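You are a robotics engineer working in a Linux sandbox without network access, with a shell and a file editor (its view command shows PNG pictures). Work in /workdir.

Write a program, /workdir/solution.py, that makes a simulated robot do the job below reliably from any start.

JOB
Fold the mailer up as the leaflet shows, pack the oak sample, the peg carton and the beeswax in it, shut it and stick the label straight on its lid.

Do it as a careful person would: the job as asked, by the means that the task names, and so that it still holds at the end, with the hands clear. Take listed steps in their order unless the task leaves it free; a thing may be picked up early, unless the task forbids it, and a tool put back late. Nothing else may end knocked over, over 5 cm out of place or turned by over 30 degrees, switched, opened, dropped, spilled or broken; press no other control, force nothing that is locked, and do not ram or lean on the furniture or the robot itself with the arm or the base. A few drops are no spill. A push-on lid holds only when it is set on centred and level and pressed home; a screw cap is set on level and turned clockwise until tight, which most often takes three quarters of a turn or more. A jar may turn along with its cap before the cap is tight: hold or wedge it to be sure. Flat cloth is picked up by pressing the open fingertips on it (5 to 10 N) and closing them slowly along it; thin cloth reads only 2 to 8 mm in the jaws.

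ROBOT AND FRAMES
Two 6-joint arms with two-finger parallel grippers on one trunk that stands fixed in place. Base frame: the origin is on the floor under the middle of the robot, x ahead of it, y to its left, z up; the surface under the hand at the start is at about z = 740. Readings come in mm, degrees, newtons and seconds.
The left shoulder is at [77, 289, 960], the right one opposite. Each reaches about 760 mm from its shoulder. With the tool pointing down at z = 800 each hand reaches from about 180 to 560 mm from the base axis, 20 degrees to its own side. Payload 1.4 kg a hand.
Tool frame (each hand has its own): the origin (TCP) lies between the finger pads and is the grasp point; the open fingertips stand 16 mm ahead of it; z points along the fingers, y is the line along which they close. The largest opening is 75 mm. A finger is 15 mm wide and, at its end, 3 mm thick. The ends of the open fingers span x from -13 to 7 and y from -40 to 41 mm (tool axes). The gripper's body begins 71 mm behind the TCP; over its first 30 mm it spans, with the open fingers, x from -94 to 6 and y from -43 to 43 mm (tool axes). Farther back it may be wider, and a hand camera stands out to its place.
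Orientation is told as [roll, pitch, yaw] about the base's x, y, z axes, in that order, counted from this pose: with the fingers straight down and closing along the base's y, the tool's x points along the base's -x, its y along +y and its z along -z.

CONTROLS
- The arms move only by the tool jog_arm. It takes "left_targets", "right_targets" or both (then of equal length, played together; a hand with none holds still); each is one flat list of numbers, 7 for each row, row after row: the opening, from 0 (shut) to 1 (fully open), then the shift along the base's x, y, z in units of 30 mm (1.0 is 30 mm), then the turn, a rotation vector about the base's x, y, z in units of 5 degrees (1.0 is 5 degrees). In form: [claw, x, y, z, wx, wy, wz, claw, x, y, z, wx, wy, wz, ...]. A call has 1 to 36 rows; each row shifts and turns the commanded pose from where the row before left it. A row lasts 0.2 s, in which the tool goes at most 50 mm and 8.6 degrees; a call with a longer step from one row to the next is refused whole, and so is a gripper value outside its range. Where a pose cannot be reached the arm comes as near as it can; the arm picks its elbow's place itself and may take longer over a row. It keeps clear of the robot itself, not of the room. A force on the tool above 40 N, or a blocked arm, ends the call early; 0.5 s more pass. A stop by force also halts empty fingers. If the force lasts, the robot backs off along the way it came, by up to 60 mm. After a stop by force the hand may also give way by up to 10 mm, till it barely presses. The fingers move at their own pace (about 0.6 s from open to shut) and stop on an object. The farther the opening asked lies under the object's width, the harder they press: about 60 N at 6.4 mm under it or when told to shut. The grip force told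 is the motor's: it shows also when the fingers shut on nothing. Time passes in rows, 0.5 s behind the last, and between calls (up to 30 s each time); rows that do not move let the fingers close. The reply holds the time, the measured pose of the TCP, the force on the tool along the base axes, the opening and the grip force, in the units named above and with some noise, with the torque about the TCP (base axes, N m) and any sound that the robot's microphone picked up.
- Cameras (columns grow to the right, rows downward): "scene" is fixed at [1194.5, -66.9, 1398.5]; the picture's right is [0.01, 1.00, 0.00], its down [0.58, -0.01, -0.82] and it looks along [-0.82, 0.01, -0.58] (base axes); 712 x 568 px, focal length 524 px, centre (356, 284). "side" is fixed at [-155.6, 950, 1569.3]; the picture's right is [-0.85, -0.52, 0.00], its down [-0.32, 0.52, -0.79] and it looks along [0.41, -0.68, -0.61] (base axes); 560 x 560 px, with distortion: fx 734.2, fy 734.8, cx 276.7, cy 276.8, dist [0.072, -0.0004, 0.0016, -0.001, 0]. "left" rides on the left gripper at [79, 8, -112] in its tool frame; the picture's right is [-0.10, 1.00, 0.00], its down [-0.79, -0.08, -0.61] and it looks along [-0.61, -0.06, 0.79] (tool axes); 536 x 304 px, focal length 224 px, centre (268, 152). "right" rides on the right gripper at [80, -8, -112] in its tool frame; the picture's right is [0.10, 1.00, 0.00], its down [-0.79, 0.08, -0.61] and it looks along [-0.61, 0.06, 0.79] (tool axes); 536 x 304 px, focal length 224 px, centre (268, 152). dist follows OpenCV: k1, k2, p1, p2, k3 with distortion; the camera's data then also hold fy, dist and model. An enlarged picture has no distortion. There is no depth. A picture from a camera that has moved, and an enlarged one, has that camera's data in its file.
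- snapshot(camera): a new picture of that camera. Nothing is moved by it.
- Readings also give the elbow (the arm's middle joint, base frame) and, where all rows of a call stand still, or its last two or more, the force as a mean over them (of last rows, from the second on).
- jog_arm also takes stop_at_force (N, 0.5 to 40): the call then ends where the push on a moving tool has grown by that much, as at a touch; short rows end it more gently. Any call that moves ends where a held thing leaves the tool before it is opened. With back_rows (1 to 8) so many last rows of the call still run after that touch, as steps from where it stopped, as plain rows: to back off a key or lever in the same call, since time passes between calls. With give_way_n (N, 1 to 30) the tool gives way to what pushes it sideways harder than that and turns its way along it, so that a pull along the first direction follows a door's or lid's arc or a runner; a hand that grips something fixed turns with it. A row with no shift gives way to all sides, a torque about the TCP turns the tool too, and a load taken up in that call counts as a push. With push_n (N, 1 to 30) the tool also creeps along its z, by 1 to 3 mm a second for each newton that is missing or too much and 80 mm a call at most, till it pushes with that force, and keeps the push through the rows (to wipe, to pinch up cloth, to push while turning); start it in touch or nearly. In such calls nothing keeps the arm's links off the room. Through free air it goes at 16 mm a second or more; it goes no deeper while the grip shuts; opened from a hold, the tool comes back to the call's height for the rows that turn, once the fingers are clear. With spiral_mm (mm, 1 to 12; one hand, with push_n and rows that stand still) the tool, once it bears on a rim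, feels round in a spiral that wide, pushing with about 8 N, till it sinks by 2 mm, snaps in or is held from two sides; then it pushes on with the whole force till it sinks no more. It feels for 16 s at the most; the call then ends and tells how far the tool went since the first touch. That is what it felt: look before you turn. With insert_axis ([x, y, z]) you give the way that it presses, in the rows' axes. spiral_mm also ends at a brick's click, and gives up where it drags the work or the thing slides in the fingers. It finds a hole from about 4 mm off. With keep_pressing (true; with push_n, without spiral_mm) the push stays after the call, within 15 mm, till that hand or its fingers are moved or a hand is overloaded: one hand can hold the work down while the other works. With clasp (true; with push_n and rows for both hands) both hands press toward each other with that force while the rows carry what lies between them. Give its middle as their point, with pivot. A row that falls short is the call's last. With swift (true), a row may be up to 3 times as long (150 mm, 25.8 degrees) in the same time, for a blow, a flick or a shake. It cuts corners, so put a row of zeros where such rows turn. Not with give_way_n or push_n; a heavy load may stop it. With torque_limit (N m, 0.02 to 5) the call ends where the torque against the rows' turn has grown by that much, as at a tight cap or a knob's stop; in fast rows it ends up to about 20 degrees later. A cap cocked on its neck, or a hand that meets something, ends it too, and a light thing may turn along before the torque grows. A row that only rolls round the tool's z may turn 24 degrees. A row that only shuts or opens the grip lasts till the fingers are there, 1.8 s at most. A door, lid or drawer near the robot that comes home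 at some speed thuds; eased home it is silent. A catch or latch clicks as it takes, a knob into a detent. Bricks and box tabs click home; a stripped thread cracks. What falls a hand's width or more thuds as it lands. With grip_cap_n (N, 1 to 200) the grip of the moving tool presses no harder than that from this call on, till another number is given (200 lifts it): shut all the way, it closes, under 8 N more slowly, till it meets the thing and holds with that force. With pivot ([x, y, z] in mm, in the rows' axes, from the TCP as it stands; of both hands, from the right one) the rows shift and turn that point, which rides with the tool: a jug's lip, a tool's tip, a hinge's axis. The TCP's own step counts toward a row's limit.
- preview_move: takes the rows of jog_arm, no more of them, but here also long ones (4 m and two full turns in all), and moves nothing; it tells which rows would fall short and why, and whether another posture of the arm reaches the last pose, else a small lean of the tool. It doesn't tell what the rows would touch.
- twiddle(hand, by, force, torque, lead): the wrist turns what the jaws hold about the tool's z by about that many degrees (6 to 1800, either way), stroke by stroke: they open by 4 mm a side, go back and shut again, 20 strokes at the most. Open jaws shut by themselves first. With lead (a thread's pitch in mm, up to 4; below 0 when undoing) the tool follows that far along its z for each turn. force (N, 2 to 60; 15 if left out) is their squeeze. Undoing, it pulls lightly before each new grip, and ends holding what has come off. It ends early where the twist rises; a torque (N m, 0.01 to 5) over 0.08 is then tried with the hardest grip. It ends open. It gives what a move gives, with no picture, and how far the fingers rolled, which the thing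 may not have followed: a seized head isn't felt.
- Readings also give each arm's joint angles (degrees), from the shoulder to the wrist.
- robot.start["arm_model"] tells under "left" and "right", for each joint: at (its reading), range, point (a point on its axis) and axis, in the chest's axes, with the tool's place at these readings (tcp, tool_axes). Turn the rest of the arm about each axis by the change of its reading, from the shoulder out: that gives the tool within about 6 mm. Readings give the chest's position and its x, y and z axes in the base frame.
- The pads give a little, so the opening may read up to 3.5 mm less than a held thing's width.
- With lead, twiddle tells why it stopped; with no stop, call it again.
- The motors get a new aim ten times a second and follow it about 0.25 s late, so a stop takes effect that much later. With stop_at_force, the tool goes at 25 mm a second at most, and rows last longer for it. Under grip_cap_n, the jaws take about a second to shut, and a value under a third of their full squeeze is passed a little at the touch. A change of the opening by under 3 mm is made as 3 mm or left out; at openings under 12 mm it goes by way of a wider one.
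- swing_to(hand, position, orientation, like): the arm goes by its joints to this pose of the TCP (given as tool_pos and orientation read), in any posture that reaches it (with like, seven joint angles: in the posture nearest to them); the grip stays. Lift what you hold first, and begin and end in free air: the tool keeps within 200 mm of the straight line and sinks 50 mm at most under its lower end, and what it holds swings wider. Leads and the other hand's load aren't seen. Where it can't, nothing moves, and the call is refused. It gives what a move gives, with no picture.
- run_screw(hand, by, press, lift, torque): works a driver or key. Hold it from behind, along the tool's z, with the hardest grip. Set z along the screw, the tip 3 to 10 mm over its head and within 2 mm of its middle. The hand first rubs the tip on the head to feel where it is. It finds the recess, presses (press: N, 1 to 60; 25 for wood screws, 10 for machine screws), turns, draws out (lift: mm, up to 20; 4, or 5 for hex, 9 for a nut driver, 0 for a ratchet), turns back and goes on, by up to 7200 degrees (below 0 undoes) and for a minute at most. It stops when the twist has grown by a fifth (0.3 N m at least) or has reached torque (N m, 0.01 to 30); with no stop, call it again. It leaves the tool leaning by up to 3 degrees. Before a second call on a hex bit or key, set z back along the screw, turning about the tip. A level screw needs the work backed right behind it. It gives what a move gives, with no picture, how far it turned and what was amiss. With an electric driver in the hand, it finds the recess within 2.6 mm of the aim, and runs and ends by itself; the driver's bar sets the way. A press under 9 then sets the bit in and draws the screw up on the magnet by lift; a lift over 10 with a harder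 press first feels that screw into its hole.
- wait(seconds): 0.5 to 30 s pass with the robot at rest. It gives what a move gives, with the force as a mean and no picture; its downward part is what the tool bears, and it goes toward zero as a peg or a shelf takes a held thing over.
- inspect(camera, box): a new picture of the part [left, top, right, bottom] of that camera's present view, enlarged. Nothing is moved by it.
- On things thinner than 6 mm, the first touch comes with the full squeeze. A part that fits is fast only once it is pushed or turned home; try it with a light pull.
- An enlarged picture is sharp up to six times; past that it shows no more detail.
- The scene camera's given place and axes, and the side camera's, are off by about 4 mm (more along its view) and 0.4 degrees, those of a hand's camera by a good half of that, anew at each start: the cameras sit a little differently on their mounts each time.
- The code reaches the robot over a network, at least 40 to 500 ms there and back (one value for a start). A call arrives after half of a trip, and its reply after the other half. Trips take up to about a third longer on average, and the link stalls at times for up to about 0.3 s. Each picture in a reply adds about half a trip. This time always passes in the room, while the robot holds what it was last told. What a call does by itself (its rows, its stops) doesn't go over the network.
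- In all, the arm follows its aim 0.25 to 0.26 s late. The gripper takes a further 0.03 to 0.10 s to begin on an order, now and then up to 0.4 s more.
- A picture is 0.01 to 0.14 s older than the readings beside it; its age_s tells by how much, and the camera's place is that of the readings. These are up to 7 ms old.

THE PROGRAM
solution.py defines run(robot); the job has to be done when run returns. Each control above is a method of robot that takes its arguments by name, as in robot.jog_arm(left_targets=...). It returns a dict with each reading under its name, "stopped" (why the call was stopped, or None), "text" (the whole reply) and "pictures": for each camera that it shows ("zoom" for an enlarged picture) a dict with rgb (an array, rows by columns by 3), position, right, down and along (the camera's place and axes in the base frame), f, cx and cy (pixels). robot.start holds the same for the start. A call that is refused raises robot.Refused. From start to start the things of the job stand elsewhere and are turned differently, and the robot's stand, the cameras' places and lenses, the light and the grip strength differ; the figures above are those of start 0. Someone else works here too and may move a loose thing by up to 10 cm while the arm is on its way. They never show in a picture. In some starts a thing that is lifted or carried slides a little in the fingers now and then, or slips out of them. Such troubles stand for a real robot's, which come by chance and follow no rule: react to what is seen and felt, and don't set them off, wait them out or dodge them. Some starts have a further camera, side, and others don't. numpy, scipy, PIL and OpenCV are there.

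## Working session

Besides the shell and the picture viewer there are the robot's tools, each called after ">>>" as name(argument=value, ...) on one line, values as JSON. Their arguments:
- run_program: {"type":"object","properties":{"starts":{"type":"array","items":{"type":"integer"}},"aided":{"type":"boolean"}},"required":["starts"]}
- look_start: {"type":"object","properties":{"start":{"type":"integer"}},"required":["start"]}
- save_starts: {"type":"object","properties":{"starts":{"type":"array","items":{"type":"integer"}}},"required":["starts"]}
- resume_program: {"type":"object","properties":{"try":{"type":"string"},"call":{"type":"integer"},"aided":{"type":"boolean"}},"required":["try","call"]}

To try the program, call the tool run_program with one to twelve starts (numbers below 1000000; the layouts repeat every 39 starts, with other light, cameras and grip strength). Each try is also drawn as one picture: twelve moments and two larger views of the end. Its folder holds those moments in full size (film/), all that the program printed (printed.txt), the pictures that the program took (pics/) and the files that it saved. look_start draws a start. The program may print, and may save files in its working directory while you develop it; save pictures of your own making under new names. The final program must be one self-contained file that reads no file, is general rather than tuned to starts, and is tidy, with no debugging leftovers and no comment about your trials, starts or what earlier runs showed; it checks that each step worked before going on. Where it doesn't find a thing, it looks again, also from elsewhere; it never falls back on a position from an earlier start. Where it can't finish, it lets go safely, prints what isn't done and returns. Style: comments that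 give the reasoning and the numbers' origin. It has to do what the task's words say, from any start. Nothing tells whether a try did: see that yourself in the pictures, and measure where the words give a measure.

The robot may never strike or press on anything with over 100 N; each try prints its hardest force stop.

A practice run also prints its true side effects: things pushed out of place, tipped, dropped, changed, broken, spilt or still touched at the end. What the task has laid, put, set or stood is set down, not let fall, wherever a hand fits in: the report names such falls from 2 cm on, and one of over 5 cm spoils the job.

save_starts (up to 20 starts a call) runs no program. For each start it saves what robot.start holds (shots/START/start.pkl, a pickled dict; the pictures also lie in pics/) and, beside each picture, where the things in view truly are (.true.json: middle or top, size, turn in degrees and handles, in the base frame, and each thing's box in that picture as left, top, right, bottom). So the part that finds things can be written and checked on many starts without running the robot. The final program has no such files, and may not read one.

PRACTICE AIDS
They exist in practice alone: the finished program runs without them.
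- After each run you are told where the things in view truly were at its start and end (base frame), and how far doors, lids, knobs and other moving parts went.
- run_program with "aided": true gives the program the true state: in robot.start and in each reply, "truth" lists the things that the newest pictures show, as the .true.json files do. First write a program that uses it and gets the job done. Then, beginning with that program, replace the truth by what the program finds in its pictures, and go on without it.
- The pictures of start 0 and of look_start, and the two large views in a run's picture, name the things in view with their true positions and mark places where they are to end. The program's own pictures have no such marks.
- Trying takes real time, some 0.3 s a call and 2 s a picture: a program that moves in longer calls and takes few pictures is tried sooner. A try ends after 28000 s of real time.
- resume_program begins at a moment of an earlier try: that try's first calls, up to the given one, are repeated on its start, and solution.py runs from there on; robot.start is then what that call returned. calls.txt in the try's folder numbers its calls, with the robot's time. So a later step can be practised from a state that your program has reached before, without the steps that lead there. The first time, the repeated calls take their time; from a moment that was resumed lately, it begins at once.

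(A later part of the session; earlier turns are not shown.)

>>> run_program(starts=[90,95,110,55,69,78,79,80,82,84,88,89], aided=true)

```text
start 90: the program ran to its end; ended at 1117 s after 736 calls; force stops 0; side effects: none; picture: runs/068_start90/film.png
truly, at the start (base frame, mm): mailer middle [261.0, -35.0, 741.0], turned -93.0 degrees; oak sample middle [339.0, 271.0, 748.0], turned 152.0 degrees; mailer inside top [265.0, -35.0, 743.0], turned -93.0 degrees; peg carton middle [481.0, 137.0, 748.0], turned 4.0 degrees; beeswax middle [463.0, 258.0, 748.0], turned 60.0 degrees; label middle [379.0, -460.0, 815.0], turned -84.0 degrees; mailer right back ear middle [346.0, -157.0, 741.0], turned to 0.0 degrees (shut 90.0, open 0.0); mailer back wall middle [355.0, -41.0, 741.0], turned to -0.0 degrees (shut 90.0, open 0.0); mailer right outer wall middle [254.0, -163.0, 741.0], turned to -0.0 degrees (shut 90.0, open 0.0); mailer right wall top middle [251.0, -201.0, 741.0], turned to 0.0 degrees (shut 90.0, open 0.0); mailer left wall top middle [271.0, 131.0, 741.0], turned to 0.0 degrees (shut 90.0, open 0.0); mailer left inner wall middle [273.0, 168.0, 741.0], turned to 0.0 degrees (shut 90.0, open 0.0); mailer left outer wall middle [268.0, 93.0, 741.0], turned to -0.0 degrees (shut 90.0, open 0.0); mailer right lid wing middle [440.0, -153.0, 741.0], turned to 0.0 degrees (shut 90.0, open 0.0); mailer left back ear middle [360.0, 76.0, 741.0], turned to 0.0 degrees (shut 90.0, open 0.0); mailer lid middle [446.0, -46.0, 741.0], turned to -0.0 degrees (shut 90.0, open 0.0)
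truly, at the end (base frame, mm): label middle [382.0, -18.0, 810.0], turned -91.0 degrees; mailer right wall top middle [381.0, -86.0, 811.0], turned to 89.2 degrees (shut 90.0, open 0.0); mailer left wall top middle [384.0, 94.0, 811.0], turned to 84.7 degrees (shut 90.0, open 0.0); mailer right outer wall middle [381.0, -89.0, 776.0], turned to 89.6 degrees (shut 90.0, open 0.0); mailer left outer wall middle [384.0, 98.0, 776.0], turned to 89.6 degrees (shut 90.0, open 0.0); mailer right inner wall middle [381.0, -82.0, 777.0], turned to 90.2 degrees (shut 90.0, open 0.0); mailer right lid wing middle [382.0, -77.0, 783.0], turned to 92.1 degrees (shut 90.0, open 0.0); mailer left inner wall middle [384.0, 91.0, 777.0], turned to 94.6 degrees (shut 90.0, open 0.0); mailer lid middle [383.0, 4.0, 808.0], turned to 91.2 degrees (shut 90.0, open 0.0); mailer tuck flap middle [326.0, 5.0, 775.0], turned to 88.5 degrees (shut 90.0, open 0.0); mailer front wall middle [323.0, 5.0, 776.0], turned to 89.3 degrees (shut 90.0, open 0.0); mailer back wall middle [441.0, 3.0, 776.0], turned to 91.1 degrees (shut 90.0, open 0.0); label feeder middle [412.0, -457.0, 777.0], turned -84.0 degrees; mailer leaflet middle [655.0, 253.0, 873.0], turned -93.0 degrees
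truly, parts that move: mailer right back ear turns from 90 (shut) to 0 (open) degrees: 0 at the start, 0 to 172 on the way, 90.2 at the end; mailer back wall turns from 90 (shut) to 0 (open) degrees: -0 at the start, -0.4 to 92.3 on the way, 91.1 at the end; mailer right outer wall turns from 90 (shut) to 0 (open) degrees: -0 at the start, -3 to 90.4 on the way, 89.6 at the end; mailer right wall top turns from 90 (shut) to 0 (open) degrees: 0 at the start, -0.8 to 98.1 on the way, 89.2 at the end; mailer left wall top turns from 90 (shut) to 0 (open) degrees: 0 at the start, -1 to 98.2 on the way, 84.7 at the end; mailer left inner wall turns from 90 (shut) to 0 (open) degrees: 0 at the start, -0.7 to 108.5 on the way, 94.6 at the end; mailer left outer wall turns from 90 (shut) to 0 (open) degrees: -0 at the start, -4.1 to 90.4 on the way, 89.6 at the end; mailer right lid wing turns from 90 (shut) to 0 (open) degrees: 0 at the start, 0 to 172 on the way, 92.1 at the end

start 95: the program ran to its end; ended at 736 s after 493 calls; force stops 0; side effects: none; picture: runs/068_start95/film.png
truly, at the start (base frame, mm): mailer middle [422.0, 64.0, 741.0], turned -92.0 degrees; oak sample middle [657.0, 313.0, 748.0], turned -9.0 degrees; mailer inside top [426.0, 64.0, 743.0], turned -92.0 degrees; peg carton middle [612.0, 409.0, 748.0], turned 5.0 degrees; beeswax middle [412.0, 384.0, 748.0], turned -107.0 degrees; label middle [576.0, -281.0, 815.0], turned -121.0 degrees; mailer right front ear middle [326.0, -49.0, 741.0], turned to -0.0 degrees (shut 90.0, open 0.0); mailer front wall middle [329.0, 67.0, 741.0], turned to -0.0 degrees (shut 90.0, open 0.0); mailer right outer wall middle [418.0, -64.0, 741.0], turned to -0.0 degrees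 (shut 90.0, open 0.0); mailer right wall top middle [417.0, -102.0, 741.0], turned to 0.0 degrees (shut 90.0, open 0.0); mailer right inner wall middle [415.0, -139.0, 741.0], turned to 0.0 degrees (shut 90.0, open 0.0); mailer left front ear middle [334.0, 183.0, 741.0], turned to -0.0 degrees (shut 90.0, open 0.0); mailer right back ear middle [510.0, -55.0, 741.0], turned to 0.0 degrees (shut 90.0, open 0.0); mailer back wall middle [516.0, 61.0, 741.0], turned to -0.0 degrees (shut 90.0, open 0.0); mailer left outer wall middle [426.0, 192.0, 741.0], turned to -0.0 degrees (shut 90.0, open 0.0); mailer left wall top middle [428.0, 230.0, 741.0], turned to 0.0 degrees (shut 90.0, open 0.0)
truly, at the end (base frame, mm): mailer middle [402.0, -3.0, 742.0], turned -92.0 degrees; oak sample middle [657.0, 313.0, 748.0], turned -9.0 degrees; mailer inside top [406.0, -3.0, 743.0], turned -92.0 degrees; peg carton middle [612.0, 409.0, 748.0], turned 5.0 degrees; beeswax middle [412.0, 384.0, 748.0], turned -107.0 degrees; label middle [576.0, -281.0, 815.0], turned -121.0 degrees; mailer right inner wall middle [395.0, -201.0, 772.0], turned to 0.6 degrees (shut 90.0, open 0.0); mailer right wall top middle [396.0, -166.0, 761.0], turned to 0.5 degrees (shut 90.0, open 0.0); mailer left inner wall middle [408.0, 199.0, 757.0], turned to 1.0 degrees (shut 90.0, open 0.0); mailer left wall top middle [407.0, 162.0, 751.0], turned to 0.9 degrees (shut 90.0, open 0.0); mailer right outer wall middle [398.0, -129.0, 751.0], turned to 15.8 degrees (shut 90.0, open 0.0); mailer left front ear middle [347.0, 93.0, 784.0], turned to 81.7 degrees (shut 90.0, open 0.0); mailer left outer wall middle [406.0, 125.0, 746.0], turned to 7.2 degrees (shut 90.0, open 0.0); mailer right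 front ear middle [341.0, -90.0, 784.0], turned to 90.7 degrees (shut 90.0, open 0.0); mailer right back ear middle [463.0, -95.0, 784.0], turned to 89.4 degrees (shut 90.0, open 0.0); mailer left back ear middle [469.0, 84.0, 783.0], turned to 91.4 degrees (shut 90.0, open 0.0)
truly, parts that move: mailer right front ear turns from 90 (shut) to 0 (open) degrees: -0 at the start, -0 to 172 on the way, 90.7 at the end; mailer front wall turns from 90 (shut) to 0 (open) degrees: -0 at the start, -1.4 to 92.3 on the way, 85.3 at the end; mailer right outer wall turns from 90 (shut) to 0 (open) degrees: -0 at the start, -3.1 to 48.2 on the way, 15.8 at the end; mailer right wall top turns from 90 (shut) to 0 (open) degrees: 0 at the start, -0.5 to 8.6 on the way, 0.5 at the end; mailer right inner wall turns from 90 (shut) to 0 (open) degrees: 0 at the start, -0.3 to 7.8 on the way, 0.6 at the end; mailer left front ear turns from 90 (shut) to 0 (open) degrees: -0 at the start, -0 to 172 on the way, 81.7 at the end; mailer right back ear turns from 90 (shut) to 0 (open) degrees: 0 at the start, 0 to 172 on the way, 89.4 at the end; mailer back wall turns from 90 (shut) to 0 (open) degrees: -0 at the start, -0.7 to 92.3 on the way, 43.6 at the end

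start 110: the program ran to its end; ended at 1121 s after 680 calls; force stops 0; side effects: none; picture: runs/068_start110/film.png
truly, at the start (base frame, mm): mailer middle [353.0, -7.0, 741.0], turned -92.0 degrees; oak sample middle [530.0, 212.0, 748.0], turned 17.0 degrees; mailer inside top [357.0, -7.0, 743.0], turned -92.0 degrees; peg carton middle [457.0, 341.0, 748.0], turned 40.0 degrees; beeswax middle [287.0, 333.0, 748.0], turned 145.0 degrees; label middle [359.0, -343.0, 815.0], turned -80.0 degrees; mailer right outer wall middle [349.0, -134.0, 741.0], turned to -0.0 degrees (shut 90.0, open 0.0); mailer right front ear middle [257.0, -120.0, 741.0], turned to -0.0 degrees (shut 90.0, open 0.0); mailer right wall top middle [348.0, -172.0, 741.0], turned to 0.0 degrees (shut 90.0, open 0.0); mailer right inner wall middle [347.0, -210.0, 741.0], turned to 0.0 degrees (shut 90.0, open 0.0); mailer front wall middle [260.0, -4.0, 741.0], turned to 0.0 degrees (shut 90.0, open 0.0); mailer right back ear middle [442.0, -125.0, 741.0], turned to 0.0 degrees (shut 90.0, open 0.0); mailer left inner wall middle [359.0, 196.0, 741.0], turned to 0.0 degrees (shut 90.0, open 0.0); mailer left wall top middle [358.0, 159.0, 741.0], turned to 0.0 degrees (shut 90.0, open 0.0); mailer back wall middle [447.0, -9.0, 741.0], turned to -0.0 degrees (shut 90.0, open 0.0); mailer left outer wall middle [357.0, 121.0, 741.0], turned to -0.0 degrees (shut 90.0, open 0.0)
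truly, at the end (base frame, mm): label middle [381.0, -13.0, 810.0], turned -90.0 degrees; mailer right wall top middle [383.0, -81.0, 811.0], turned to 82.1 degrees (shut 90.0, open 0.0); mailer left wall top middle [387.0, 99.0, 811.0], turned to 83.8 degrees (shut 90.0, open 0.0); mailer right outer wall middle [382.0, -85.0, 776.0], turned to 89.7 degrees (shut 90.0, open 0.0); mailer left outer wall middle [387.0, 102.0, 776.0], turned to 89.6 degrees (shut 90.0, open 0.0); mailer right inner wall middle [383.0, -78.0, 777.0], turned to 97.2 degrees (shut 90.0, open 0.0); mailer left inner wall middle [387.0, 95.0, 777.0], turned to 95.5 degrees (shut 90.0, open 0.0); label feeder middle [391.0, -337.0, 777.0], turned -80.0 degrees; mailer lid middle [385.0, 9.0, 808.0], turned to 91.1 degrees (shut 90.0, open 0.0); mailer front wall middle [325.0, 10.0, 776.0], turned to 89.3 degrees (shut 90.0, open 0.0); mailer leaflet middle [729.0, 362.0, 873.0], turned -87.0 degrees
truly, parts that move: mailer right outer wall turns from 90 (shut) to 0 (open) degrees: -0 at the start, -3.6 to 90.4 on the way, 89.7 at the end; mailer right front ear turns from 90 (shut) to 0 (open) degrees: -0 at the start, -0 to 172 on the way, 90.9 at the end; mailer right wall top turns from 90 (shut) to 0 (open) degrees: 0 at the start, -0.8 to 98.1 on the way, 82.1 at the end; mailer right inner wall turns from 90 (shut) to 0 (open) degrees: 0 at the start, -0.6 to 100.2 on the way, 97.2 at the end; mailer front wall turns from 90 (shut) to 0 (open) degrees: 0 at the start, -0.6 to 92.3 on the way, 89.3 at the end; mailer right back ear turns from 90 (shut) to 0 (open) degrees: 0 at the start, 0 to 172 on the way, 89.5 at the end; mailer left inner wall turns from 90 (shut) to 0 (open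) degrees: 0 at the start, -0.2 to 104.1 on the way, 95.5 at the end; mailer left wall top turns from 90 (shut) to 0 (open) degrees: 0 at the start, -0.5 to 98.2 on the way, 83.8 at the end

start 55: the program ran to its end; ended at 617 s after 429 calls; force stops 1, the hardest at 86 N; side effects: none; picture: runs/068_start55/film.png
truly, at the start (base frame, mm): mailer middle [424.0, -99.0, 741.0], turned -89.0 degrees; oak sample middle [545.0, 312.0, 748.0], turned -171.0 degrees; mailer inside top [428.0, -99.0, 743.0], turned -89.0 degrees; peg carton middle [301.0, 313.0, 748.0], turned -142.0 degrees; beeswax middle [489.0, 189.0, 748.0], turned -122.0 degrees; label middle [284.0, -401.0, 815.0], turned -88.0 degrees; mailer front wall middle [331.0, -101.0, 741.0], turned to 0.0 degrees (shut 90.0, open 0.0); mailer left front ear middle [330.0, 16.0, 741.0], turned to -0.0 degrees (shut 90.0, open 0.0); mailer right front ear middle [335.0, -217.0, 741.0], turned to -0.0 degrees (shut 90.0, open 0.0); mailer left outer wall middle [422.0, 29.0, 741.0], turned to -0.0 degrees (shut 90.0, open 0.0); mailer right outer wall middle [427.0, -227.0, 741.0], turned to -0.0 degrees (shut 90.0, open 0.0); mailer left wall top middle [421.0, 67.0, 741.0], turned to 0.0 degrees (shut 90.0, open 0.0); mailer right wall top middle [428.0, -264.0, 741.0], turned to 0.0 degrees (shut 90.0, open 0.0); mailer back wall middle [518.0, -97.0, 741.0], turned to -0.0 degrees (shut 90.0, open 0.0); mailer left inner wall middle [420.0, 104.0, 741.0], turned to 0.0 degrees (shut 90.0, open 0.0); mailer left back ear middle [514.0, 20.0, 741.0], turned to 0.0 degrees (shut 90.0, open 0.0)
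truly, at the end (base frame, mm): mailer middle [373.0, 174.0, 755.0], turned -103.0 degrees; oak sample middle [545.0, 312.0, 748.0], turned -171.0 degrees; mailer inside top [377.0, 173.0, 756.0], turned -103.0 degrees; peg carton middle [294.0, 323.0, 748.0], turned -131.0 degrees; beeswax middle [474.0, 425.0, 748.0], turned -108.0 degrees; label middle [284.0, -401.0, 815.0], turned -88.0 degrees; mailer left front ear middle [348.0, 274.0, 810.0], turned to 85.1 degrees (shut 90.0, open 0.0); mailer right inner wall middle [338.0, -19.0, 795.0], turned to 0.7 degrees (shut 90.0, open 0.0); mailer front wall middle [304.0, 190.0, 800.0], turned to 53.0 degrees (shut 90.0, open 0.0); mailer left outer wall middle [405.0, 294.0, 771.0], turned to 27.4 degrees (shut 90.0, open 0.0); mailer right wall top middle [343.0, 16.0, 781.0], turned to 0.6 degrees (shut 90.0, open 0.0); mailer left wall top middle [416.0, 326.0, 788.0], turned to -1.3 degrees (shut 90.0, open 0.0); mailer left inner wall middle [427.0, 358.0, 803.0], turned to -1.3 degrees (shut 90.0, open 0.0); mailer right outer wall middle [348.0, 51.0, 768.0], turned to 21.5 degrees (shut 90.0, open 0.0); mailer right back ear middle [424.0, 70.0, 781.0], turned to 91.2 degrees (shut 90.0, open 0.0); mailer left back ear middle [466.0, 251.0, 780.0], turned to 75.9 degrees (shut 90.0, open 0.0)
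truly, parts that move: mailer front wall turns from 90 (shut) to 0 (open) degrees: 0 at the start, -1.3 to 92.3 on the way, 53 at the end; mailer left front ear turns from 90 (shut) to 0 (open) degrees: -0 at the start, -0 to 172 on the way, 85.1 at the end; mailer right front ear turns from 90 (shut) to 0 (open) degrees: -0 at the start, -0 to 172 on the way, 89.5 at the end; mailer left outer wall turns from 90 (shut) to 0 (open) degrees: -0 at the start, -5.4 to 64.7 on the way, 27.4 at the end; mailer right outer wall turns from 90 (shut) to 0 (open) degrees: -0 at the start, -2.6 to 50 on the way, 21.5 at the end; mailer left wall top turns from 90 (shut) to 0 (open) degrees: 0 at the start, -1.5 to 8.9 on the way, -1.3 at the end; mailer right wall top turns from 90 (shut) to 0 (open) degrees: 0 at the start, -0.5 to 8.7 on the way, 0.6 at the end; mailer back wall turns from 90 (shut) to 0 (open) degrees: -0 at the start, -0.2 to 92.3 on the way, 44 at the end

start 69: the program ran to its end; ended at 929 s after 584 calls; force stops 0; side effects: none; picture: runs/068_start69/film.png
truly, at the start (base frame, mm): mailer middle [274.0, 74.0, 741.0], turned -98.0 degrees; oak sample middle [531.0, 344.0, 748.0], turned 32.0 degrees; mailer inside top [278.0, 74.0, 743.0], turned -98.0 degrees; peg carton middle [364.0, 389.0, 748.0], turned 76.0 degrees; beeswax middle [230.0, 462.0, 748.0], turned -140.0 degrees; label middle [418.0, -251.0, 815.0], turned -119.0 degrees; mailer right outer wall middle [256.0, -52.0, 741.0], turned to -0.0 degrees (shut 90.0, open 0.0); mailer right back ear middle [349.0, -54.0, 741.0], turned to 0.0 degrees (shut 90.0, open 0.0); mailer right wall top middle [251.0, -90.0, 741.0], turned to 0.0 degrees (shut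 90.0, open 0.0); mailer back wall middle [367.0, 61.0, 741.0], turned to -0.0 degrees (shut 90.0, open 0.0); mailer right front ear middle [166.0, -28.0, 741.0], turned to -0.0 degrees (shut 90.0, open 0.0); mailer front wall middle [182.0, 88.0, 741.0], turned to 0.0 degrees (shut 90.0, open 0.0); mailer right inner wall middle [245.0, -127.0, 741.0], turned to 0.0 degrees (shut 90.0, open 0.0); mailer left inner wall middle [303.0, 275.0, 741.0], turned to 0.0 degrees (shut 90.0, open 0.0); mailer left wall top middle [298.0, 239.0, 741.0], turned to 0.0 degrees (shut 90.0, open 0.0); mailer right lid wing middle [443.0, -59.0, 741.0], turned to 0.0 degrees (shut 90.0, open 0.0)
truly, at the end (base frame, mm): mailer middle [385.0, 95.0, 741.0], turned -94.0 degrees; oak sample middle [531.0, 344.0, 748.0], turned 32.0 degrees; mailer inside top [389.0, 95.0, 743.0], turned -94.0 degrees; peg carton middle [364.0, 469.0, 748.0], turned 0.0 degrees; beeswax middle [230.0, 462.0, 748.0], turned -140.0 degrees; label middle [418.0, -251.0, 815.0], turned -119.0 degrees; mailer right inner wall middle [371.0, -101.0, 777.0], turned to 0.9 degrees (shut 90.0, open 0.0); mailer left inner wall middle [401.0, 294.0, 770.0], turned to 0.5 degrees (shut 90.0, open 0.0); mailer right wall top middle [373.0, -67.0, 764.0], turned to 0.8 degrees (shut 90.0, open 0.0); mailer left wall top middle [398.0, 258.0, 760.0], turned to 0.3 degrees (shut 90.0, open 0.0); mailer right outer wall middle [376.0, -31.0, 752.0], turned to 18.2 degrees (shut 90.0, open 0.0); mailer left outer wall middle [395.0, 222.0, 750.0], turned to 14.7 degrees (shut 90.0, open 0.0); mailer left front ear middle [335.0, 192.0, 784.0], turned to 84.6 degrees (shut 90.0, open 0.0); mailer right front ear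 middle [321.0, 10.0, 784.0], turned to 89.4 degrees (shut 90.0, open 0.0); mailer right back ear middle [443.0, 0.0, 783.0], turned to 88.6 degrees (shut 90.0, open 0.0); mailer left back ear middle [457.0, 179.0, 783.0], turned to 92.2 degrees (shut 90.0, open 0.0)
truly, parts that move: mailer right outer wall turns from 90 (shut) to 0 (open) degrees: -0 at the start, -3.6 to 48.4 on the way, 18.2 at the end; mailer right back ear turns from 90 (shut) to 0 (open) degrees: 0 at the start, 0 to 172 on the way, 88.6 at the end; mailer right wall top turns from 90 (shut) to 0 (open) degrees: 0 at the start, -0.5 to 8.5 on the way, 0.8 at the end; mailer back wall turns from 90 (shut) to 0 (open) degrees: -0 at the start, -0.4 to 92.3 on the way, 70.9 at the end; mailer right front ear turns from 90 (shut) to 0 (open) degrees: -0 at the start, -0 to 172 on the way, 89.4 at the end; mailer front wall turns from 90 (shut) to 0 (open) degrees: 0 at the start, -1 to 92.3 on the way, 85.3 at the end; mailer right inner wall turns from 90 (shut) to 0 (open) degrees: 0 at the start, -0.1 to 7.6 on the way, 0.9 at the end; mailer left inner wall turns from 90 (shut) to 0 (open) degrees: 0 at the start, -0.5 to 8.1 on the way, 0.5 at the end

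start 78: the program ran to its end; ended at 1019 s after 657 calls; force stops 0; side effects: none; picture: runs/068_start78/film.png
truly, at the start (base frame, mm): mailer middle [351.0, -181.0, 741.0], turned -100.0 degrees; oak sample middle [370.0, 132.0, 748.0], turned -42.0 degrees; mailer inside top [355.0, -181.0, 743.0], turned -100.0 degrees; peg carton middle [431.0, 276.0, 748.0], turned -57.0 degrees; beeswax middle [258.0, 293.0, 748.0], turned -12.0 degrees; label middle [443.0, -487.0, 815.0], turned -50.0 degrees; mailer right outer wall middle [329.0, -307.0, 741.0], turned to -0.0 degrees (shut 90.0, open 0.0); mailer right back ear middle [421.0, -311.0, 741.0], turned to 0.0 degrees (shut 90.0, open 0.0); mailer left inner wall middle [386.0, 20.0, 741.0], turned to 0.0 degrees (shut 90.0, open 0.0); mailer right wall top middle [322.0, -344.0, 741.0], turned to 0.0 degrees (shut 90.0, open 0.0); mailer back wall middle [443.0, -197.0, 741.0], turned to -0.0 degrees (shut 90.0, open 0.0); mailer left wall top middle [379.0, -17.0, 741.0], turned to 0.0 degrees (shut 90.0, open 0.0); mailer right front ear middle [240.0, -279.0, 741.0], turned to -0.0 degrees (shut 90.0, open 0.0); mailer front wall middle [259.0, -164.0, 741.0], turned to 0.0 degrees (shut 90.0, open 0.0); mailer right inner wall middle [315.0, -381.0, 741.0], turned to 0.0 degrees (shut 90.0, open 0.0); mailer left front ear middle [280.0, -50.0, 741.0], turned to -0.0 degrees (shut 90.0, open 0.0)
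truly, at the end (base frame, mm): label middle [398.0, -15.0, 810.0], turned 89.0 degrees; mailer left wall top middle [396.0, 94.0, 810.0], turned to 93.2 degrees (shut 90.0, open 0.0); mailer right wall top middle [393.0, -87.0, 811.0], turned to 83.9 degrees (shut 90.0, open 0.0); mailer left outer wall middle [396.0, 97.0, 776.0], turned to 89.6 degrees (shut 90.0, open 0.0); mailer right outer wall middle [393.0, -90.0, 776.0], turned to 89.6 degrees (shut 90.0, open 0.0); mailer left inner wall middle [396.0, 90.0, 776.0], turned to 86.2 degrees (shut 90.0, open 0.0); mailer left lid wing middle [398.0, 85.0, 783.0], turned to 92.4 degrees (shut 90.0, open 0.0); mailer right inner wall middle [393.0, -83.0, 777.0], turned to 95.5 degrees (shut 90.0, open 0.0); mailer right lid wing middle [395.0, -76.0, 783.0], turned to 94.6 degrees (shut 90.0, open 0.0); mailer lid middle [395.0, 4.0, 808.0], turned to 91.5 degrees (shut 90.0, open 0.0); mailer tuck flap middle [338.0, 5.0, 775.0], turned to 88.1 degrees (shut 90.0, open 0.0); mailer front wall middle [335.0, 5.0, 776.0], turned to 89.4 degrees (shut 90.0, open 0.0); mailer back wall middle [453.0, 3.0, 776.0], turned to 90.7 degrees (shut 90.0, open 0.0); label feeder middle [469.0, -466.0, 777.0], turned -50.0 degrees; mailer leaflet middle [687.0, 188.0, 873.0], turned -94.0 degrees
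truly, parts that move: mailer right outer wall turns from 90 (shut) to 0 (open) degrees: -0 at the start, -4.8 to 90.4 on the way, 89.6 at the end; mailer right back ear turns from 90 (shut) to 0 (open) degrees: 0 at the start, 0 to 172 on the way, 89.5 at the end; mailer left inner wall turns from 90 (shut) to 0 (open) degrees: 0 at the start, -0.7 to 100.2 on the way, 86.2 at the end; mailer right wall top turns from 90 (shut) to 0 (open) degrees: 0 at the start, -1.2 to 98.2 on the way, 83.9 at the end; mailer back wall turns from 90 (shut) to 0 (open) degrees: -0 at the start, -0.1 to 92.3 on the way, 90.7 at the end; mailer left wall top turns from 90 (shut) to 0 (open) degrees: 0 at the start, -1.1 to 98.2 on the way, 93.2 at the end; mailer right front ear turns from 90 (shut) to 0 (open) degrees: -0 at the start, -0 to 172 on the way, 89.6 at the end; mailer front wall turns from 90 (shut) to 0 (open) degrees: 0 at the start, -1.2 to 92.3 on the way, 89.4 at the end

start 79: the program ran to its end; ended at 834 s after 573 calls; force stops 1, the hardest at 40 N; side effects: none; picture: runs/068_start79/film.png
truly, at the start (base frame, mm): mailer middle [437.0, 38.0, 741.0], turned -90.0 degrees; oak sample middle [615.0, 257.0, 748.0], turned -134.0 degrees; mailer inside top [441.0, 38.0, 743.0], turned -90.0 degrees; peg carton middle [537.0, 432.0, 748.0], turned 128.0 degrees; beeswax middle [336.0, 284.0, 748.0], turned 161.0 degrees; label middle [360.0, -294.0, 815.0], turned -118.0 degrees; mailer right front ear middle [344.0, -78.0, 741.0], turned to -0.0 degrees (shut 90.0, open 0.0); mailer right outer wall middle [436.0, -90.0, 741.0], turned to -0.0 degrees (shut 90.0, open 0.0); mailer front wall middle [344.0, 39.0, 741.0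], turned to 0.0 degrees (shut 90.0, open 0.0); mailer left front ear middle [346.0, 155.0, 741.0], turned to -0.0 degrees (shut 90.0, open 0.0); mailer right wall top middle [436.0, -128.0, 741.0], turned to 0.0 degrees (shut 90.0, open 0.0); mailer right inner wall middle [436.0, -165.0, 741.0], turned to 0.0 degrees (shut 90.0, open 0.0); mailer left inner wall middle [439.0, 241.0, 741.0], turned to 0.0 degrees (shut 90.0, open 0.0); mailer left wall top middle [438.0, 204.0, 741.0], turned to 0.0 degrees (shut 90.0, open 0.0); mailer left outer wall middle [438.0, 166.0, 741.0], turned to -0.0 degrees (shut 90.0, open 0.0); mailer right back ear middle [529.0, -79.0, 741.0], turned to 0.0 degrees (shut 90.0, open 0.0)
truly, at the end (base frame, mm): mailer middle [411.0, 52.0, 742.0], turned -97.0 degrees; oak sample middle [615.0, 257.0, 748.0], turned -134.0 degrees; mailer inside top [415.0, 52.0, 743.0], turned -97.0 degrees; peg carton middle [537.0, 432.0, 748.0], turned 128.0 degrees; beeswax middle [331.0, 347.0, 748.0], turned -97.0 degrees; label middle [360.0, -294.0, 815.0], turned -118.0 degrees; mailer right inner wall middle [386.0, -146.0, 770.0], turned to 0.6 degrees (shut 90.0, open 0.0); mailer left inner wall middle [436.0, 252.0, 762.0], turned to 0.4 degrees (shut 90.0, open 0.0); mailer right wall top middle [391.0, -110.0, 760.0], turned to 0.5 degrees (shut 90.0, open 0.0); mailer left wall top middle [431.0, 215.0, 755.0], turned to 0.3 degrees (shut 90.0, open 0.0); mailer right outer wall middle [395.0, -74.0, 750.0], turned to 14.9 degrees (shut 90.0, open 0.0); mailer left front ear middle [365.0, 157.0, 783.0], turned to 71.9 degrees (shut 90.0, open 0.0); mailer right front ear middle [343.0, -31.0, 784.0], turned to 87.6 degrees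 (shut 90.0, open 0.0); mailer left outer wall middle [427.0, 179.0, 748.0], turned to 10.5 degrees (shut 90.0, open 0.0); mailer right back ear middle [464.0, -46.0, 783.0], turned to 87.2 degrees (shut 90.0, open 0.0); mailer left back ear middle [486.0, 133.0, 783.0], turned to 91.6 degrees (shut 90.0, open 0.0)
truly, parts that move: mailer right front ear turns from 90 (shut) to 0 (open) degrees: -0 at the start, -0 to 172 on the way, 87.6 at the end; mailer right outer wall turns from 90 (shut) to 0 (open) degrees: -0 at the start, -4 to 47.8 on the way, 14.9 at the end; mailer front wall turns from 90 (shut) to 0 (open) degrees: 0 at the start, -1.7 to 92.3 on the way, 78.3 at the end; mailer left front ear turns from 90 (shut) to 0 (open) degrees: -0 at the start, -0 to 172 on the way, 71.9 at the end; mailer right wall top turns from 90 (shut) to 0 (open) degrees: 0 at the start, -1 to 8.7 on the way, 0.5 at the end; mailer right inner wall turns from 90 (shut) to 0 (open) degrees: 0 at the start, -0.8 to 7.9 on the way, 0.6 at the end; mailer left inner wall turns from 90 (shut) to 0 (open) degrees: 0 at the start, -0.2 to 8 on the way, 0.4 at the end; mailer left wall top turns from 90 (shut) to 0 (open) degrees: 0 at the start, -0.5 to 8.8 on the way, 0.3 at the end

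start 80: the program ran to its end; ended at 833 s after 456 calls; force stops 1, the hardest at 40 N; side effects: none; picture: runs/068_start80/film.png
truly, at the start (base frame, mm): mailer middle [402.0, -41.0, 741.0], turned -139.0 degrees; oak sample middle [377.0, 330.0, 748.0], turned 68.0 degrees; mailer inside top [405.0, -44.0, 743.0], turned -139.0 degrees; peg carton middle [558.0, 217.0, 748.0], turned -108.0 degrees; beeswax middle [327.0, 172.0, 748.0], turned -91.0 degrees; label middle [471.0, -411.0, 815.0], turned -67.0 degrees; mailer right outer wall middle [306.0, -125.0, 741.0], turned to -0.0 degrees (shut 90.0, open 0.0); mailer right wall top middle [278.0, -150.0, 741.0], turned to -0.0 degrees (shut 90.0, open 0.0); mailer right inner wall middle [250.0, -175.0, 741.0], turned to -0.0 degrees (shut 90.0, open 0.0); mailer right back ear middle [376.0, -187.0, 741.0], turned to 0.0 degrees (shut 90.0, open 0.0); mailer right front ear middle [254.0, -49.0, 741.0], turned to -0.0 degrees (shut 90.0, open 0.0); mailer front wall middle [340.0, 29.0, 741.0], turned to 0.0 degrees (shut 90.0, open 0.0); mailer left front ear middle [428.0, 106.0, 741.0], turned to -0.0 degrees (shut 90.0, open 0.0); mailer back wall middle [464.0, -111.0, 741.0], turned to -0.0 degrees (shut 90.0, open 0.0); mailer right lid wing middle [444.0, -251.0, 741.0], turned to 0.0 degrees (shut 90.0, open 0.0); mailer lid middle [525.0, -180.0, 741.0], turned to -0.0 degrees (shut 90.0, open 0.0)
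truly, at the end (base frame, mm): mailer middle [382.0, -16.0, 741.0], turned -83.0 degrees; oak sample middle [377.0, 330.0, 748.0], turned 68.0 degrees; mailer inside top [386.0, -16.0, 743.0], turned -83.0 degrees; peg carton middle [525.0, 343.0, 748.0], turned 136.0 degrees; beeswax middle [452.0, 286.0, 748.0], turned 31.0 degrees; label middle [471.0, -411.0, 815.0], turned -67.0 degrees; mailer left inner wall middle [358.0, 180.0, 776.0], turned to 0.9 degrees (shut 90.0, open 0.0); mailer right inner wall middle [406.0, -213.0, 772.0], turned to 0.4 degrees (shut 90.0, open 0.0); mailer left wall top middle [362.0, 145.0, 764.0], turned to 0.8 degrees (shut 90.0, open 0.0); mailer right wall top middle [402.0, -178.0, 761.0], turned to 0.2 degrees (shut 90.0, open 0.0); mailer left outer wall middle [367.0, 109.0, 752.0], turned to 17.9 degrees (shut 90.0, open 0.0); mailer left front ear middle [310.0, 74.0, 783.0], turned to 72.8 degrees (shut 90.0, open 0.0); mailer right outer wall middle [397.0, -142.0, 751.0], turned to 15.7 degrees (shut 90.0, open 0.0); mailer left back ear middle [436.0, 86.0, 783.0], turned to 78.9 degrees (shut 90.0, open 0.0); mailer right front ear middle [334.0, -113.0, 784.0], turned to 89.3 degrees (shut 90.0, open 0.0); mailer right back ear middle [458.0, -98.0, 783.0], turned to 87.4 degrees (shut 90.0, open 0.0)
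truly, parts that move: mailer right outer wall turns from 90 (shut) to 0 (open) degrees: -0 at the start, -2.5 to 47.5 on the way, 15.7 at the end; mailer right wall top turns from 90 (shut) to 0 (open) degrees: -0 at the start, -0.2 to 9 on the way, 0.2 at the end; mailer right inner wall turns from 90 (shut) to 0 (open) degrees: -0 at the start, -0.1 to 8.2 on the way, 0.4 at the end; mailer right back ear turns from 90 (shut) to 0 (open) degrees: 0 at the start, 0 to 172 on the way, 87.4 at the end; mailer right front ear turns from 90 (shut) to 0 (open) degrees: -0 at the start, -0 to 172 on the way, 89.3 at the end; mailer front wall turns from 90 (shut) to 0 (open) degrees: 0 at the start, -0.9 to 92.3 on the way, 50.2 at the end; mailer left front ear turns from 90 (shut) to 0 (open) degrees: -0 at the start, -0 to 172 on the way, 72.8 at the end; mailer back wall turns from 90 (shut) to 0 (open) degrees: -0 at the start, -0.1 to 92.3 on the way, 42.4 at the end

start 82: the program ran to its end; ended at 804 s after 480 calls; force stops 0; side effects: none; picture: runs/068_start82/film.png
truly, at the start (base frame, mm): mailer middle [412.0, -100.0, 741.0], turned -81.0 degrees; oak sample middle [504.0, 176.0, 748.0], turned -1.0 degrees; mailer inside top [416.0, -99.0, 743.0], turned -81.0 degrees; peg carton middle [463.0, 306.0, 748.0], turned -84.0 degrees; beeswax middle [292.0, 222.0, 748.0], turned -53.0 degrees; label middle [318.0, -481.0, 815.0], turned -75.0 degrees; mailer front wall middle [320.0, -113.0, 741.0], turned to 0.0 degrees (shut 90.0, open 0.0); mailer right front ear middle [338.0, -228.0, 741.0], turned to -0.0 degrees (shut 90.0, open 0.0); mailer left front ear middle [304.0, 2.0, 741.0], turned to -0.0 degrees (shut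 90.0, open 0.0); mailer left inner wall middle [382.0, 101.0, 741.0], turned to 0.0 degrees (shut 90.0, open 0.0); mailer left wall top middle [387.0, 64.0, 741.0], turned to 0.0 degrees (shut 90.0, open 0.0); mailer right outer wall middle [431.0, -226.0, 741.0], turned to -0.0 degrees (shut 90.0, open 0.0); mailer left outer wall middle [393.0, 27.0, 741.0], turned to -0.0 degrees (shut 90.0, open 0.0); mailer right wall top middle [437.0, -264.0, 741.0], turned to 0.0 degrees (shut 90.0, open 0.0); mailer back wall middle [505.0, -86.0, 741.0], turned to -0.0 degrees (shut 90.0, open 0.0); mailer right inner wall middle [442.0, -301.0, 741.0], turned to 0.0 degrees (shut 90.0, open 0.0)
truly, at the end (base frame, mm): mailer middle [360.0, -58.0, 765.0], turned -92.0 degrees; oak sample middle [375.0, 277.0, 748.0], turned -91.0 degrees; mailer inside top [364.0, -58.0, 765.0], turned -92.0 degrees; peg carton middle [463.0, 306.0, 748.0], turned -84.0 degrees; beeswax middle [288.0, 355.0, 748.0], turned 3.0 degrees; label middle [318.0, -481.0, 815.0], turned -75.0 degrees; mailer right inner wall middle [364.0, -257.0, 793.0], turned to 0.8 degrees (shut 90.0, open 0.0); mailer left inner wall middle [380.0, 141.0, 792.0], turned to 0.9 degrees (shut 90.0, open 0.0); mailer left wall top middle [374.0, 105.0, 782.0], turned to 0.8 degrees (shut 90.0, open 0.0); mailer right wall top middle [361.0, -221.0, 783.0], turned to 0.7 degrees (shut 90.0, open 0.0); mailer left front ear middle [324.0, 42.0, 828.0], turned to 72.0 degrees (shut 90.0, open 0.0); mailer left outer wall middle [369.0, 69.0, 773.0], turned to 15.2 degrees (shut 90.0, open 0.0); mailer right outer wall middle [359.0, -184.0, 774.0], turned to 15.8 degrees (shut 90.0, open 0.0); mailer right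 front ear middle [317.0, -147.0, 828.0], turned to 88.3 degrees (shut 90.0, open 0.0); mailer left back ear middle [439.0, 28.0, 778.0], turned to 92.1 degrees (shut 90.0, open 0.0); mailer right back ear middle [432.0, -152.0, 778.0], turned to 87.7 degrees (shut 90.0, open 0.0)
truly, parts that move: mailer front wall turns from 90 (shut) to 0 (open) degrees: 0 at the start, -1.2 to 92.3 on the way, 48.7 at the end; mailer right front ear turns from 90 (shut) to 0 (open) degrees: -0 at the start, -0 to 172 on the way, 88.3 at the end; mailer left front ear turns from 90 (shut) to 0 (open) degrees: -0 at the start, -0 to 172 on the way, 72 at the end; mailer left inner wall turns from 90 (shut) to 0 (open) degrees: 0 at the start, -0.9 to 7.8 on the way, 0.9 at the end; mailer left wall top turns from 90 (shut) to 0 (open) degrees: 0 at the start, -1.3 to 8.6 on the way, 0.8 at the end; mailer right outer wall turns from 90 (shut) to 0 (open) degrees: -0 at the start, -5.5 to 47.1 on the way, 15.8 at the end; mailer left outer wall turns from 90 (shut) to 0 (open) degrees: -0 at the start, -5.2 to 48 on the way, 15.2 at the end; mailer right wall top turns from 90 (shut) to 0 (open) degrees: 0 at the start, -1.7 to 8.9 on the way, 0.7 at the end

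start 84: the program ran to its end; ended at 1380 s after 739 calls; force stops 1, the hardest at 40 N; side effects: none; picture: runs/068_start84/film.png
truly, at the start (base frame, mm): mailer middle [274.0, -94.0, 741.0], turned -88.0 degrees; oak sample middle [466.0, 149.0, 748.0], turned -97.0 degrees; mailer inside top [278.0, -94.0, 743.0], turned -88.0 degrees; peg carton middle [361.0, 220.0, 748.0], turned 70.0 degrees; beeswax middle [255.0, 235.0, 748.0], turned 60.0 degrees; label middle [486.0, -346.0, 815.0], turned -91.0 degrees; mailer back wall middle [367.0, -92.0, 741.0], turned to -0.0 degrees (shut 90.0, open 0.0); mailer right back ear middle [369.0, -208.0, 741.0], turned to 0.0 degrees (shut 90.0, open 0.0); mailer right outer wall middle [277.0, -222.0, 741.0], turned to -0.0 degrees (shut 90.0, open 0.0); mailer right wall top middle [278.0, -260.0, 741.0], turned to 0.0 degrees (shut 90.0, open 0.0); mailer front wall middle [180.0, -97.0, 741.0], turned to -0.0 degrees (shut 90.0, open 0.0); mailer right front ear middle [185.0, -213.0, 741.0], turned to -0.0 degrees (shut 90.0, open 0.0); mailer lid middle [459.0, -89.0, 741.0], turned to -0.0 degrees (shut 90.0, open 0.0); mailer left back ear middle [362.0, 25.0, 741.0], turned to 0.0 degrees (shut 90.0, open 0.0); mailer right lid wing middle [462.0, -197.0, 741.0], turned to 0.0 degrees (shut 90.0, open 0.0); mailer right inner wall middle [279.0, -297.0, 741.0], turned to 0.0 degrees (shut 90.0, open 0.0)
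truly, at the end (base frame, mm): mailer middle [393.0, 7.0, 741.0], turned -91.0 degrees; label middle [391.0, -16.0, 810.0], turned -90.0 degrees; mailer right wall top middle [390.0, -83.0, 811.0], turned to 83.0 degrees (shut 90.0, open 0.0); mailer left wall top middle [395.0, 97.0, 811.0], turned to 86.2 degrees (shut 90.0, open 0.0); mailer right outer wall middle [390.0, -86.0, 776.0], turned to 89.6 degrees (shut 90.0, open 0.0); mailer left outer wall middle [395.0, 101.0, 776.0], turned to 89.6 degrees (shut 90.0, open 0.0); mailer right inner wall middle [390.0, -79.0, 777.0], turned to 96.4 degrees (shut 90.0, open 0.0); mailer left inner wall middle [395.0, 93.0, 777.0], turned to 93.2 degrees (shut 90.0, open 0.0); mailer left lid wing middle [396.0, 87.0, 783.0], turned to 94.2 degrees (shut 90.0, open 0.0); mailer lid middle [393.0, 7.0, 808.0], turned to 91.1 degrees (shut 90.0, open 0.0); label feeder middle [519.0, -347.0, 777.0], turned -91.0 degrees; mailer front wall middle [333.0, 9.0, 776.0], turned to 89.3 degrees (shut 90.0, open 0.0); mailer back wall middle [451.0, 6.0, 776.0], turned to 91.1 degrees (shut 90.0, open 0.0); mailer leaflet middle [707.0, 237.0, 873.0], turned -89.0 degrees
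truly, parts that move: mailer back wall turns from 90 (shut) to 0 (open) degrees: -0 at the start, -0.1 to 92.3 on the way, 91.1 at the end; mailer right back ear turns from 90 (shut) to 0 (open) degrees: 0 at the start, 0 to 172 on the way, 89.5 at the end; mailer right outer wall turns from 90 (shut) to 0 (open) degrees: -0 at the start, -3 to 90.4 on the way, 89.6 at the end; mailer right wall top turns from 90 (shut) to 0 (open) degrees: 0 at the start, -0.8 to 98.2 on the way, 83 at the end; mailer front wall turns from 90 (shut) to 0 (open) degrees: -0 at the start, -1.4 to 92.3 on the way, 89.3 at the end; mailer right front ear turns from 90 (shut) to 0 (open) degrees: -0 at the start, -0 to 172 on the way, 89.5 at the end; mailer lid turns from 90 (shut) to 0 (open) degrees: -0 at the start, -61.7 to 91.5 on the way, 91.1 at the end; mailer left back ear turns from 90 (shut) to 0 (open) degrees: 0 at the start, 0 to 172 on the way, 89.5 at the end

start 88: the program ran to its end; ended at 831 s after 480 calls; force stops 1, the hardest at 40 N; side effects: none; picture: runs/068_start88/film.png
truly, at the start (base frame, mm): mailer middle [374.0, -68.0, 741.0], turned -106.0 degrees; oak sample middle [582.0, 151.0, 748.0], turned -108.0 degrees; mailer inside top [378.0, -69.0, 743.0], turned -106.0 degrees; peg carton middle [432.0, 296.0, 748.0], turned -166.0 degrees; beeswax middle [310.0, 185.0, 748.0], turned 161.0 degrees; label middle [481.0, -500.0, 815.0], turned -68.0 degrees; mailer right front ear middle [254.0, -154.0, 741.0], turned to -0.0 degrees (shut 90.0, open 0.0); mailer right outer wall middle [339.0, -191.0, 741.0], turned to -0.0 degrees (shut 90.0, open 0.0); mailer front wall middle [285.0, -42.0, 741.0], turned to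 0.0 degrees (shut 90.0, open 0.0); mailer right wall top middle [329.0, -227.0, 741.0], turned to 0.0 degrees (shut 90.0, open 0.0); mailer left front ear middle [318.0, 70.0, 741.0], turned to -0.0 degrees (shut 90.0, open 0.0); mailer right inner wall middle [319.0, -263.0, 741.0], turned to 0.0 degrees (shut 90.0, open 0.0); mailer right back ear middle [431.0, -205.0, 741.0], turned to 0.0 degrees (shut 90.0, open 0.0); mailer back wall middle [465.0, -93.0, 741.0], turned to -0.0 degrees (shut 90.0, open 0.0); mailer left outer wall middle [410.0, 56.0, 741.0], turned to -0.0 degrees (shut 90.0, open 0.0); mailer left wall top middle [420.0, 92.0, 741.0], turned to 0.0 degrees (shut 90.0, open 0.0)
truly, at the end (base frame, mm): mailer middle [363.0, -42.0, 764.0], turned -83.0 degrees; oak sample middle [521.0, 231.0, 748.0], turned 179.0 degrees; mailer inside top [367.0, -41.0, 764.0], turned -83.0 degrees; peg carton middle [432.0, 296.0, 748.0], turned -166.0 degrees; beeswax middle [329.0, 258.0, 748.0], turned -125.0 degrees; label middle [481.0, -500.0, 815.0], turned -68.0 degrees; mailer left inner wall middle [353.0, 156.0, 796.0], turned to 0.9 degrees (shut 90.0, open 0.0); mailer left wall top middle [352.0, 121.0, 785.0], turned to 0.8 degrees (shut 90.0, open 0.0); mailer right inner wall middle [399.0, -237.0, 792.0], turned to 0.7 degrees (shut 90.0, open 0.0); mailer left outer wall middle [352.0, 84.0, 774.0], turned to 18.0 degrees (shut 90.0, open 0.0); mailer left front ear middle [307.0, 50.0, 828.0], turned to 72.9 degrees (shut 90.0, open 0.0); mailer right wall top middle [390.0, -203.0, 782.0], turned to 0.6 degrees (shut 90.0, open 0.0); mailer left back ear middle [429.0, 56.0, 777.0], turned to 92.5 degrees (shut 90.0, open 0.0);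 mailer right outer wall middle [382.0, -167.0, 773.0], turned to 15.6 degrees (shut 90.0, open 0.0); mailer right front ear middle [330.0, -136.0, 828.0], turned to 90.4 degrees (shut 90.0, open 0.0); mailer right back ear middle [451.0, -123.0, 777.0], turned to 87.0 degrees (shut 90.0, open 0.0)
truly, parts that move: mailer right front ear turns from 90 (shut) to 0 (open) degrees: -0 at the start, -0 to 172 on the way, 90.4 at the end; mailer right outer wall turns from 90 (shut) to 0 (open) degrees: -0 at the start, -5.7 to 44.5 on the way, 15.6 at the end; mailer front wall turns from 90 (shut) to 0 (open) degrees: 0 at the start, -1.4 to 92.3 on the way, 43.1 at the end; mailer right wall top turns from 90 (shut) to 0 (open) degrees: 0 at the start, -1.5 to 9.2 on the way, 0.6 at the end; mailer left front ear turns from 90 (shut) to 0 (open) degrees: -0 at the start, -0 to 172 on the way, 72.9 at the end; mailer right inner wall turns from 90 (shut) to 0 (open) degrees: 0 at the start, -1.3 to 8.4 on the way, 0.7 at the end; mailer right back ear turns from 90 (shut) to 0 (open) degrees: 0 at the start, 0 to 172 on the way, 87 at the end; mailer back wall turns from 90 (shut) to 0 (open) degrees: -0 at the start, -0.2 to 92.3 on the way, 41.4 at the end

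start 89: the program ran to its end; ended at 953 s after 541 calls; force stops 1, the hardest at 40 N; side effects: none; picture: runs/068_start89/film.png
truly, at the start (base frame, mm): mailer middle [263.0, 101.0, 741.0], turned -96.0 degrees; oak sample middle [515.0, 300.0, 748.0], turned -84.0 degrees; mailer inside top [267.0, 100.0, 743.0], turned -96.0 degrees; peg carton middle [315.0, 410.0, 748.0], turned 17.0 degrees; beeswax middle [427.0, 307.0, 748.0], turned -133.0 degrees; label middle [419.0, -313.0, 815.0], turned -119.0 degrees; mailer left inner wall middle [284.0, 303.0, 741.0], turned to 0.0 degrees (shut 90.0, open 0.0); mailer right outer wall middle [249.0, -26.0, 741.0], turned to -0.0 degrees (shut 90.0, open 0.0); mailer left wall top middle [280.0, 266.0, 741.0], turned to 0.0 degrees (shut 90.0, open 0.0); mailer right wall top middle [245.0, -64.0, 741.0], turned to 0.0 degrees (shut 90.0, open 0.0); mailer left outer wall middle [276.0, 228.0, 741.0], turned to -0.0 degrees (shut 90.0, open 0.0); mailer right back ear middle [342.0, -24.0, 741.0], turned to 0.0 degrees (shut 90.0, open 0.0); mailer right inner wall middle [241.0, -101.0, 741.0], turned to 0.0 degrees (shut 90.0, open 0.0); mailer left front ear middle [183.0, 226.0, 741.0], turned to -0.0 degrees (shut 90.0, open 0.0); mailer right front ear middle [159.0, -5.0, 741.0], turned to -0.0 degrees (shut 90.0, open 0.0); mailer left back ear middle [366.0, 207.0, 741.0], turned to 0.0 degrees (shut 90.0, open 0.0)
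truly, at the end (base frame, mm): mailer middle [394.0, 11.0, 763.0], turned -112.0 degrees; oak sample middle [519.0, 326.0, 748.0], turned 89.0 degrees; mailer inside top [398.0, 10.0, 763.0], turned -112.0 degrees; peg carton middle [315.0, 410.0, 748.0], turned 17.0 degrees; beeswax middle [419.0, 375.0, 748.0], turned -143.0 degrees; label middle [419.0, -313.0, 815.0], turned -119.0 degrees; mailer right inner wall middle [332.0, -177.0, 795.0], turned to 0.7 degrees (shut 90.0, open 0.0); mailer left inner wall middle [474.0, 196.0, 780.0], turned to 0.7 degrees (shut 90.0, open 0.0); mailer left wall top middle [458.0, 163.0, 774.0], turned to 0.6 degrees (shut 90.0, open 0.0); mailer left front ear middle [387.0, 119.0, 826.0], turned to 72.5 degrees (shut 90.0, open 0.0); mailer right wall top middle [341.0, -143.0, 784.0], turned to 0.6 degrees (shut 90.0, open 0.0); mailer left outer wall middle [442.0, 129.0, 768.0], turned to 8.9 degrees (shut 90.0, open 0.0); mailer right outer wall middle [351.0, -108.0, 773.0], turned to 17.5 degrees (shut 90.0, open 0.0); mailer right front ear middle [319.0, -56.0, 827.0], turned to 88.5 degrees (shut 90.0, open 0.0); mailer left back ear middle [498.0, 66.0, 777.0], turned to 92.0 degrees (shut 90.0, open 0.0); mailer right back ear middle [432.0, -101.0, 777.0], turned to 88.3 degrees (shut 90.0, open 0.0)
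truly, parts that move: mailer left inner wall turns from 90 (shut) to 0 (open) degrees: 0 at the start, -0.7 to 8.5 on the way, 0.7 at the end; mailer right outer wall turns from 90 (shut) to 0 (open) degrees: -0 at the start, -2.6 to 49.8 on the way, 17.5 at the end; mailer left wall top turns from 90 (shut) to 0 (open) degrees: 0 at the start, -1 to 9.2 on the way, 0.6 at the end; mailer right wall top turns from 90 (shut) to 0 (open) degrees: 0 at the start, -0.2 to 8.5 on the way, 0.6 at the end; mailer left outer wall turns from 90 (shut) to 0 (open) degrees: -0 at the start, -4.7 to 47.3 on the way, 8.9 at the end; mailer right back ear turns from 90 (shut) to 0 (open) degrees: 0 at the start, 0 to 172 on the way, 88.3 at the end; mailer right inner wall turns from 90 (shut) to 0 (open) degrees: 0 at the start, 0 to 7.7 on the way, 0.7 at the end; mailer left front ear turns from 90 (shut) to 0 (open) degrees: -0 at the start, -0 to 172 on the way, 72.5 at the end
```

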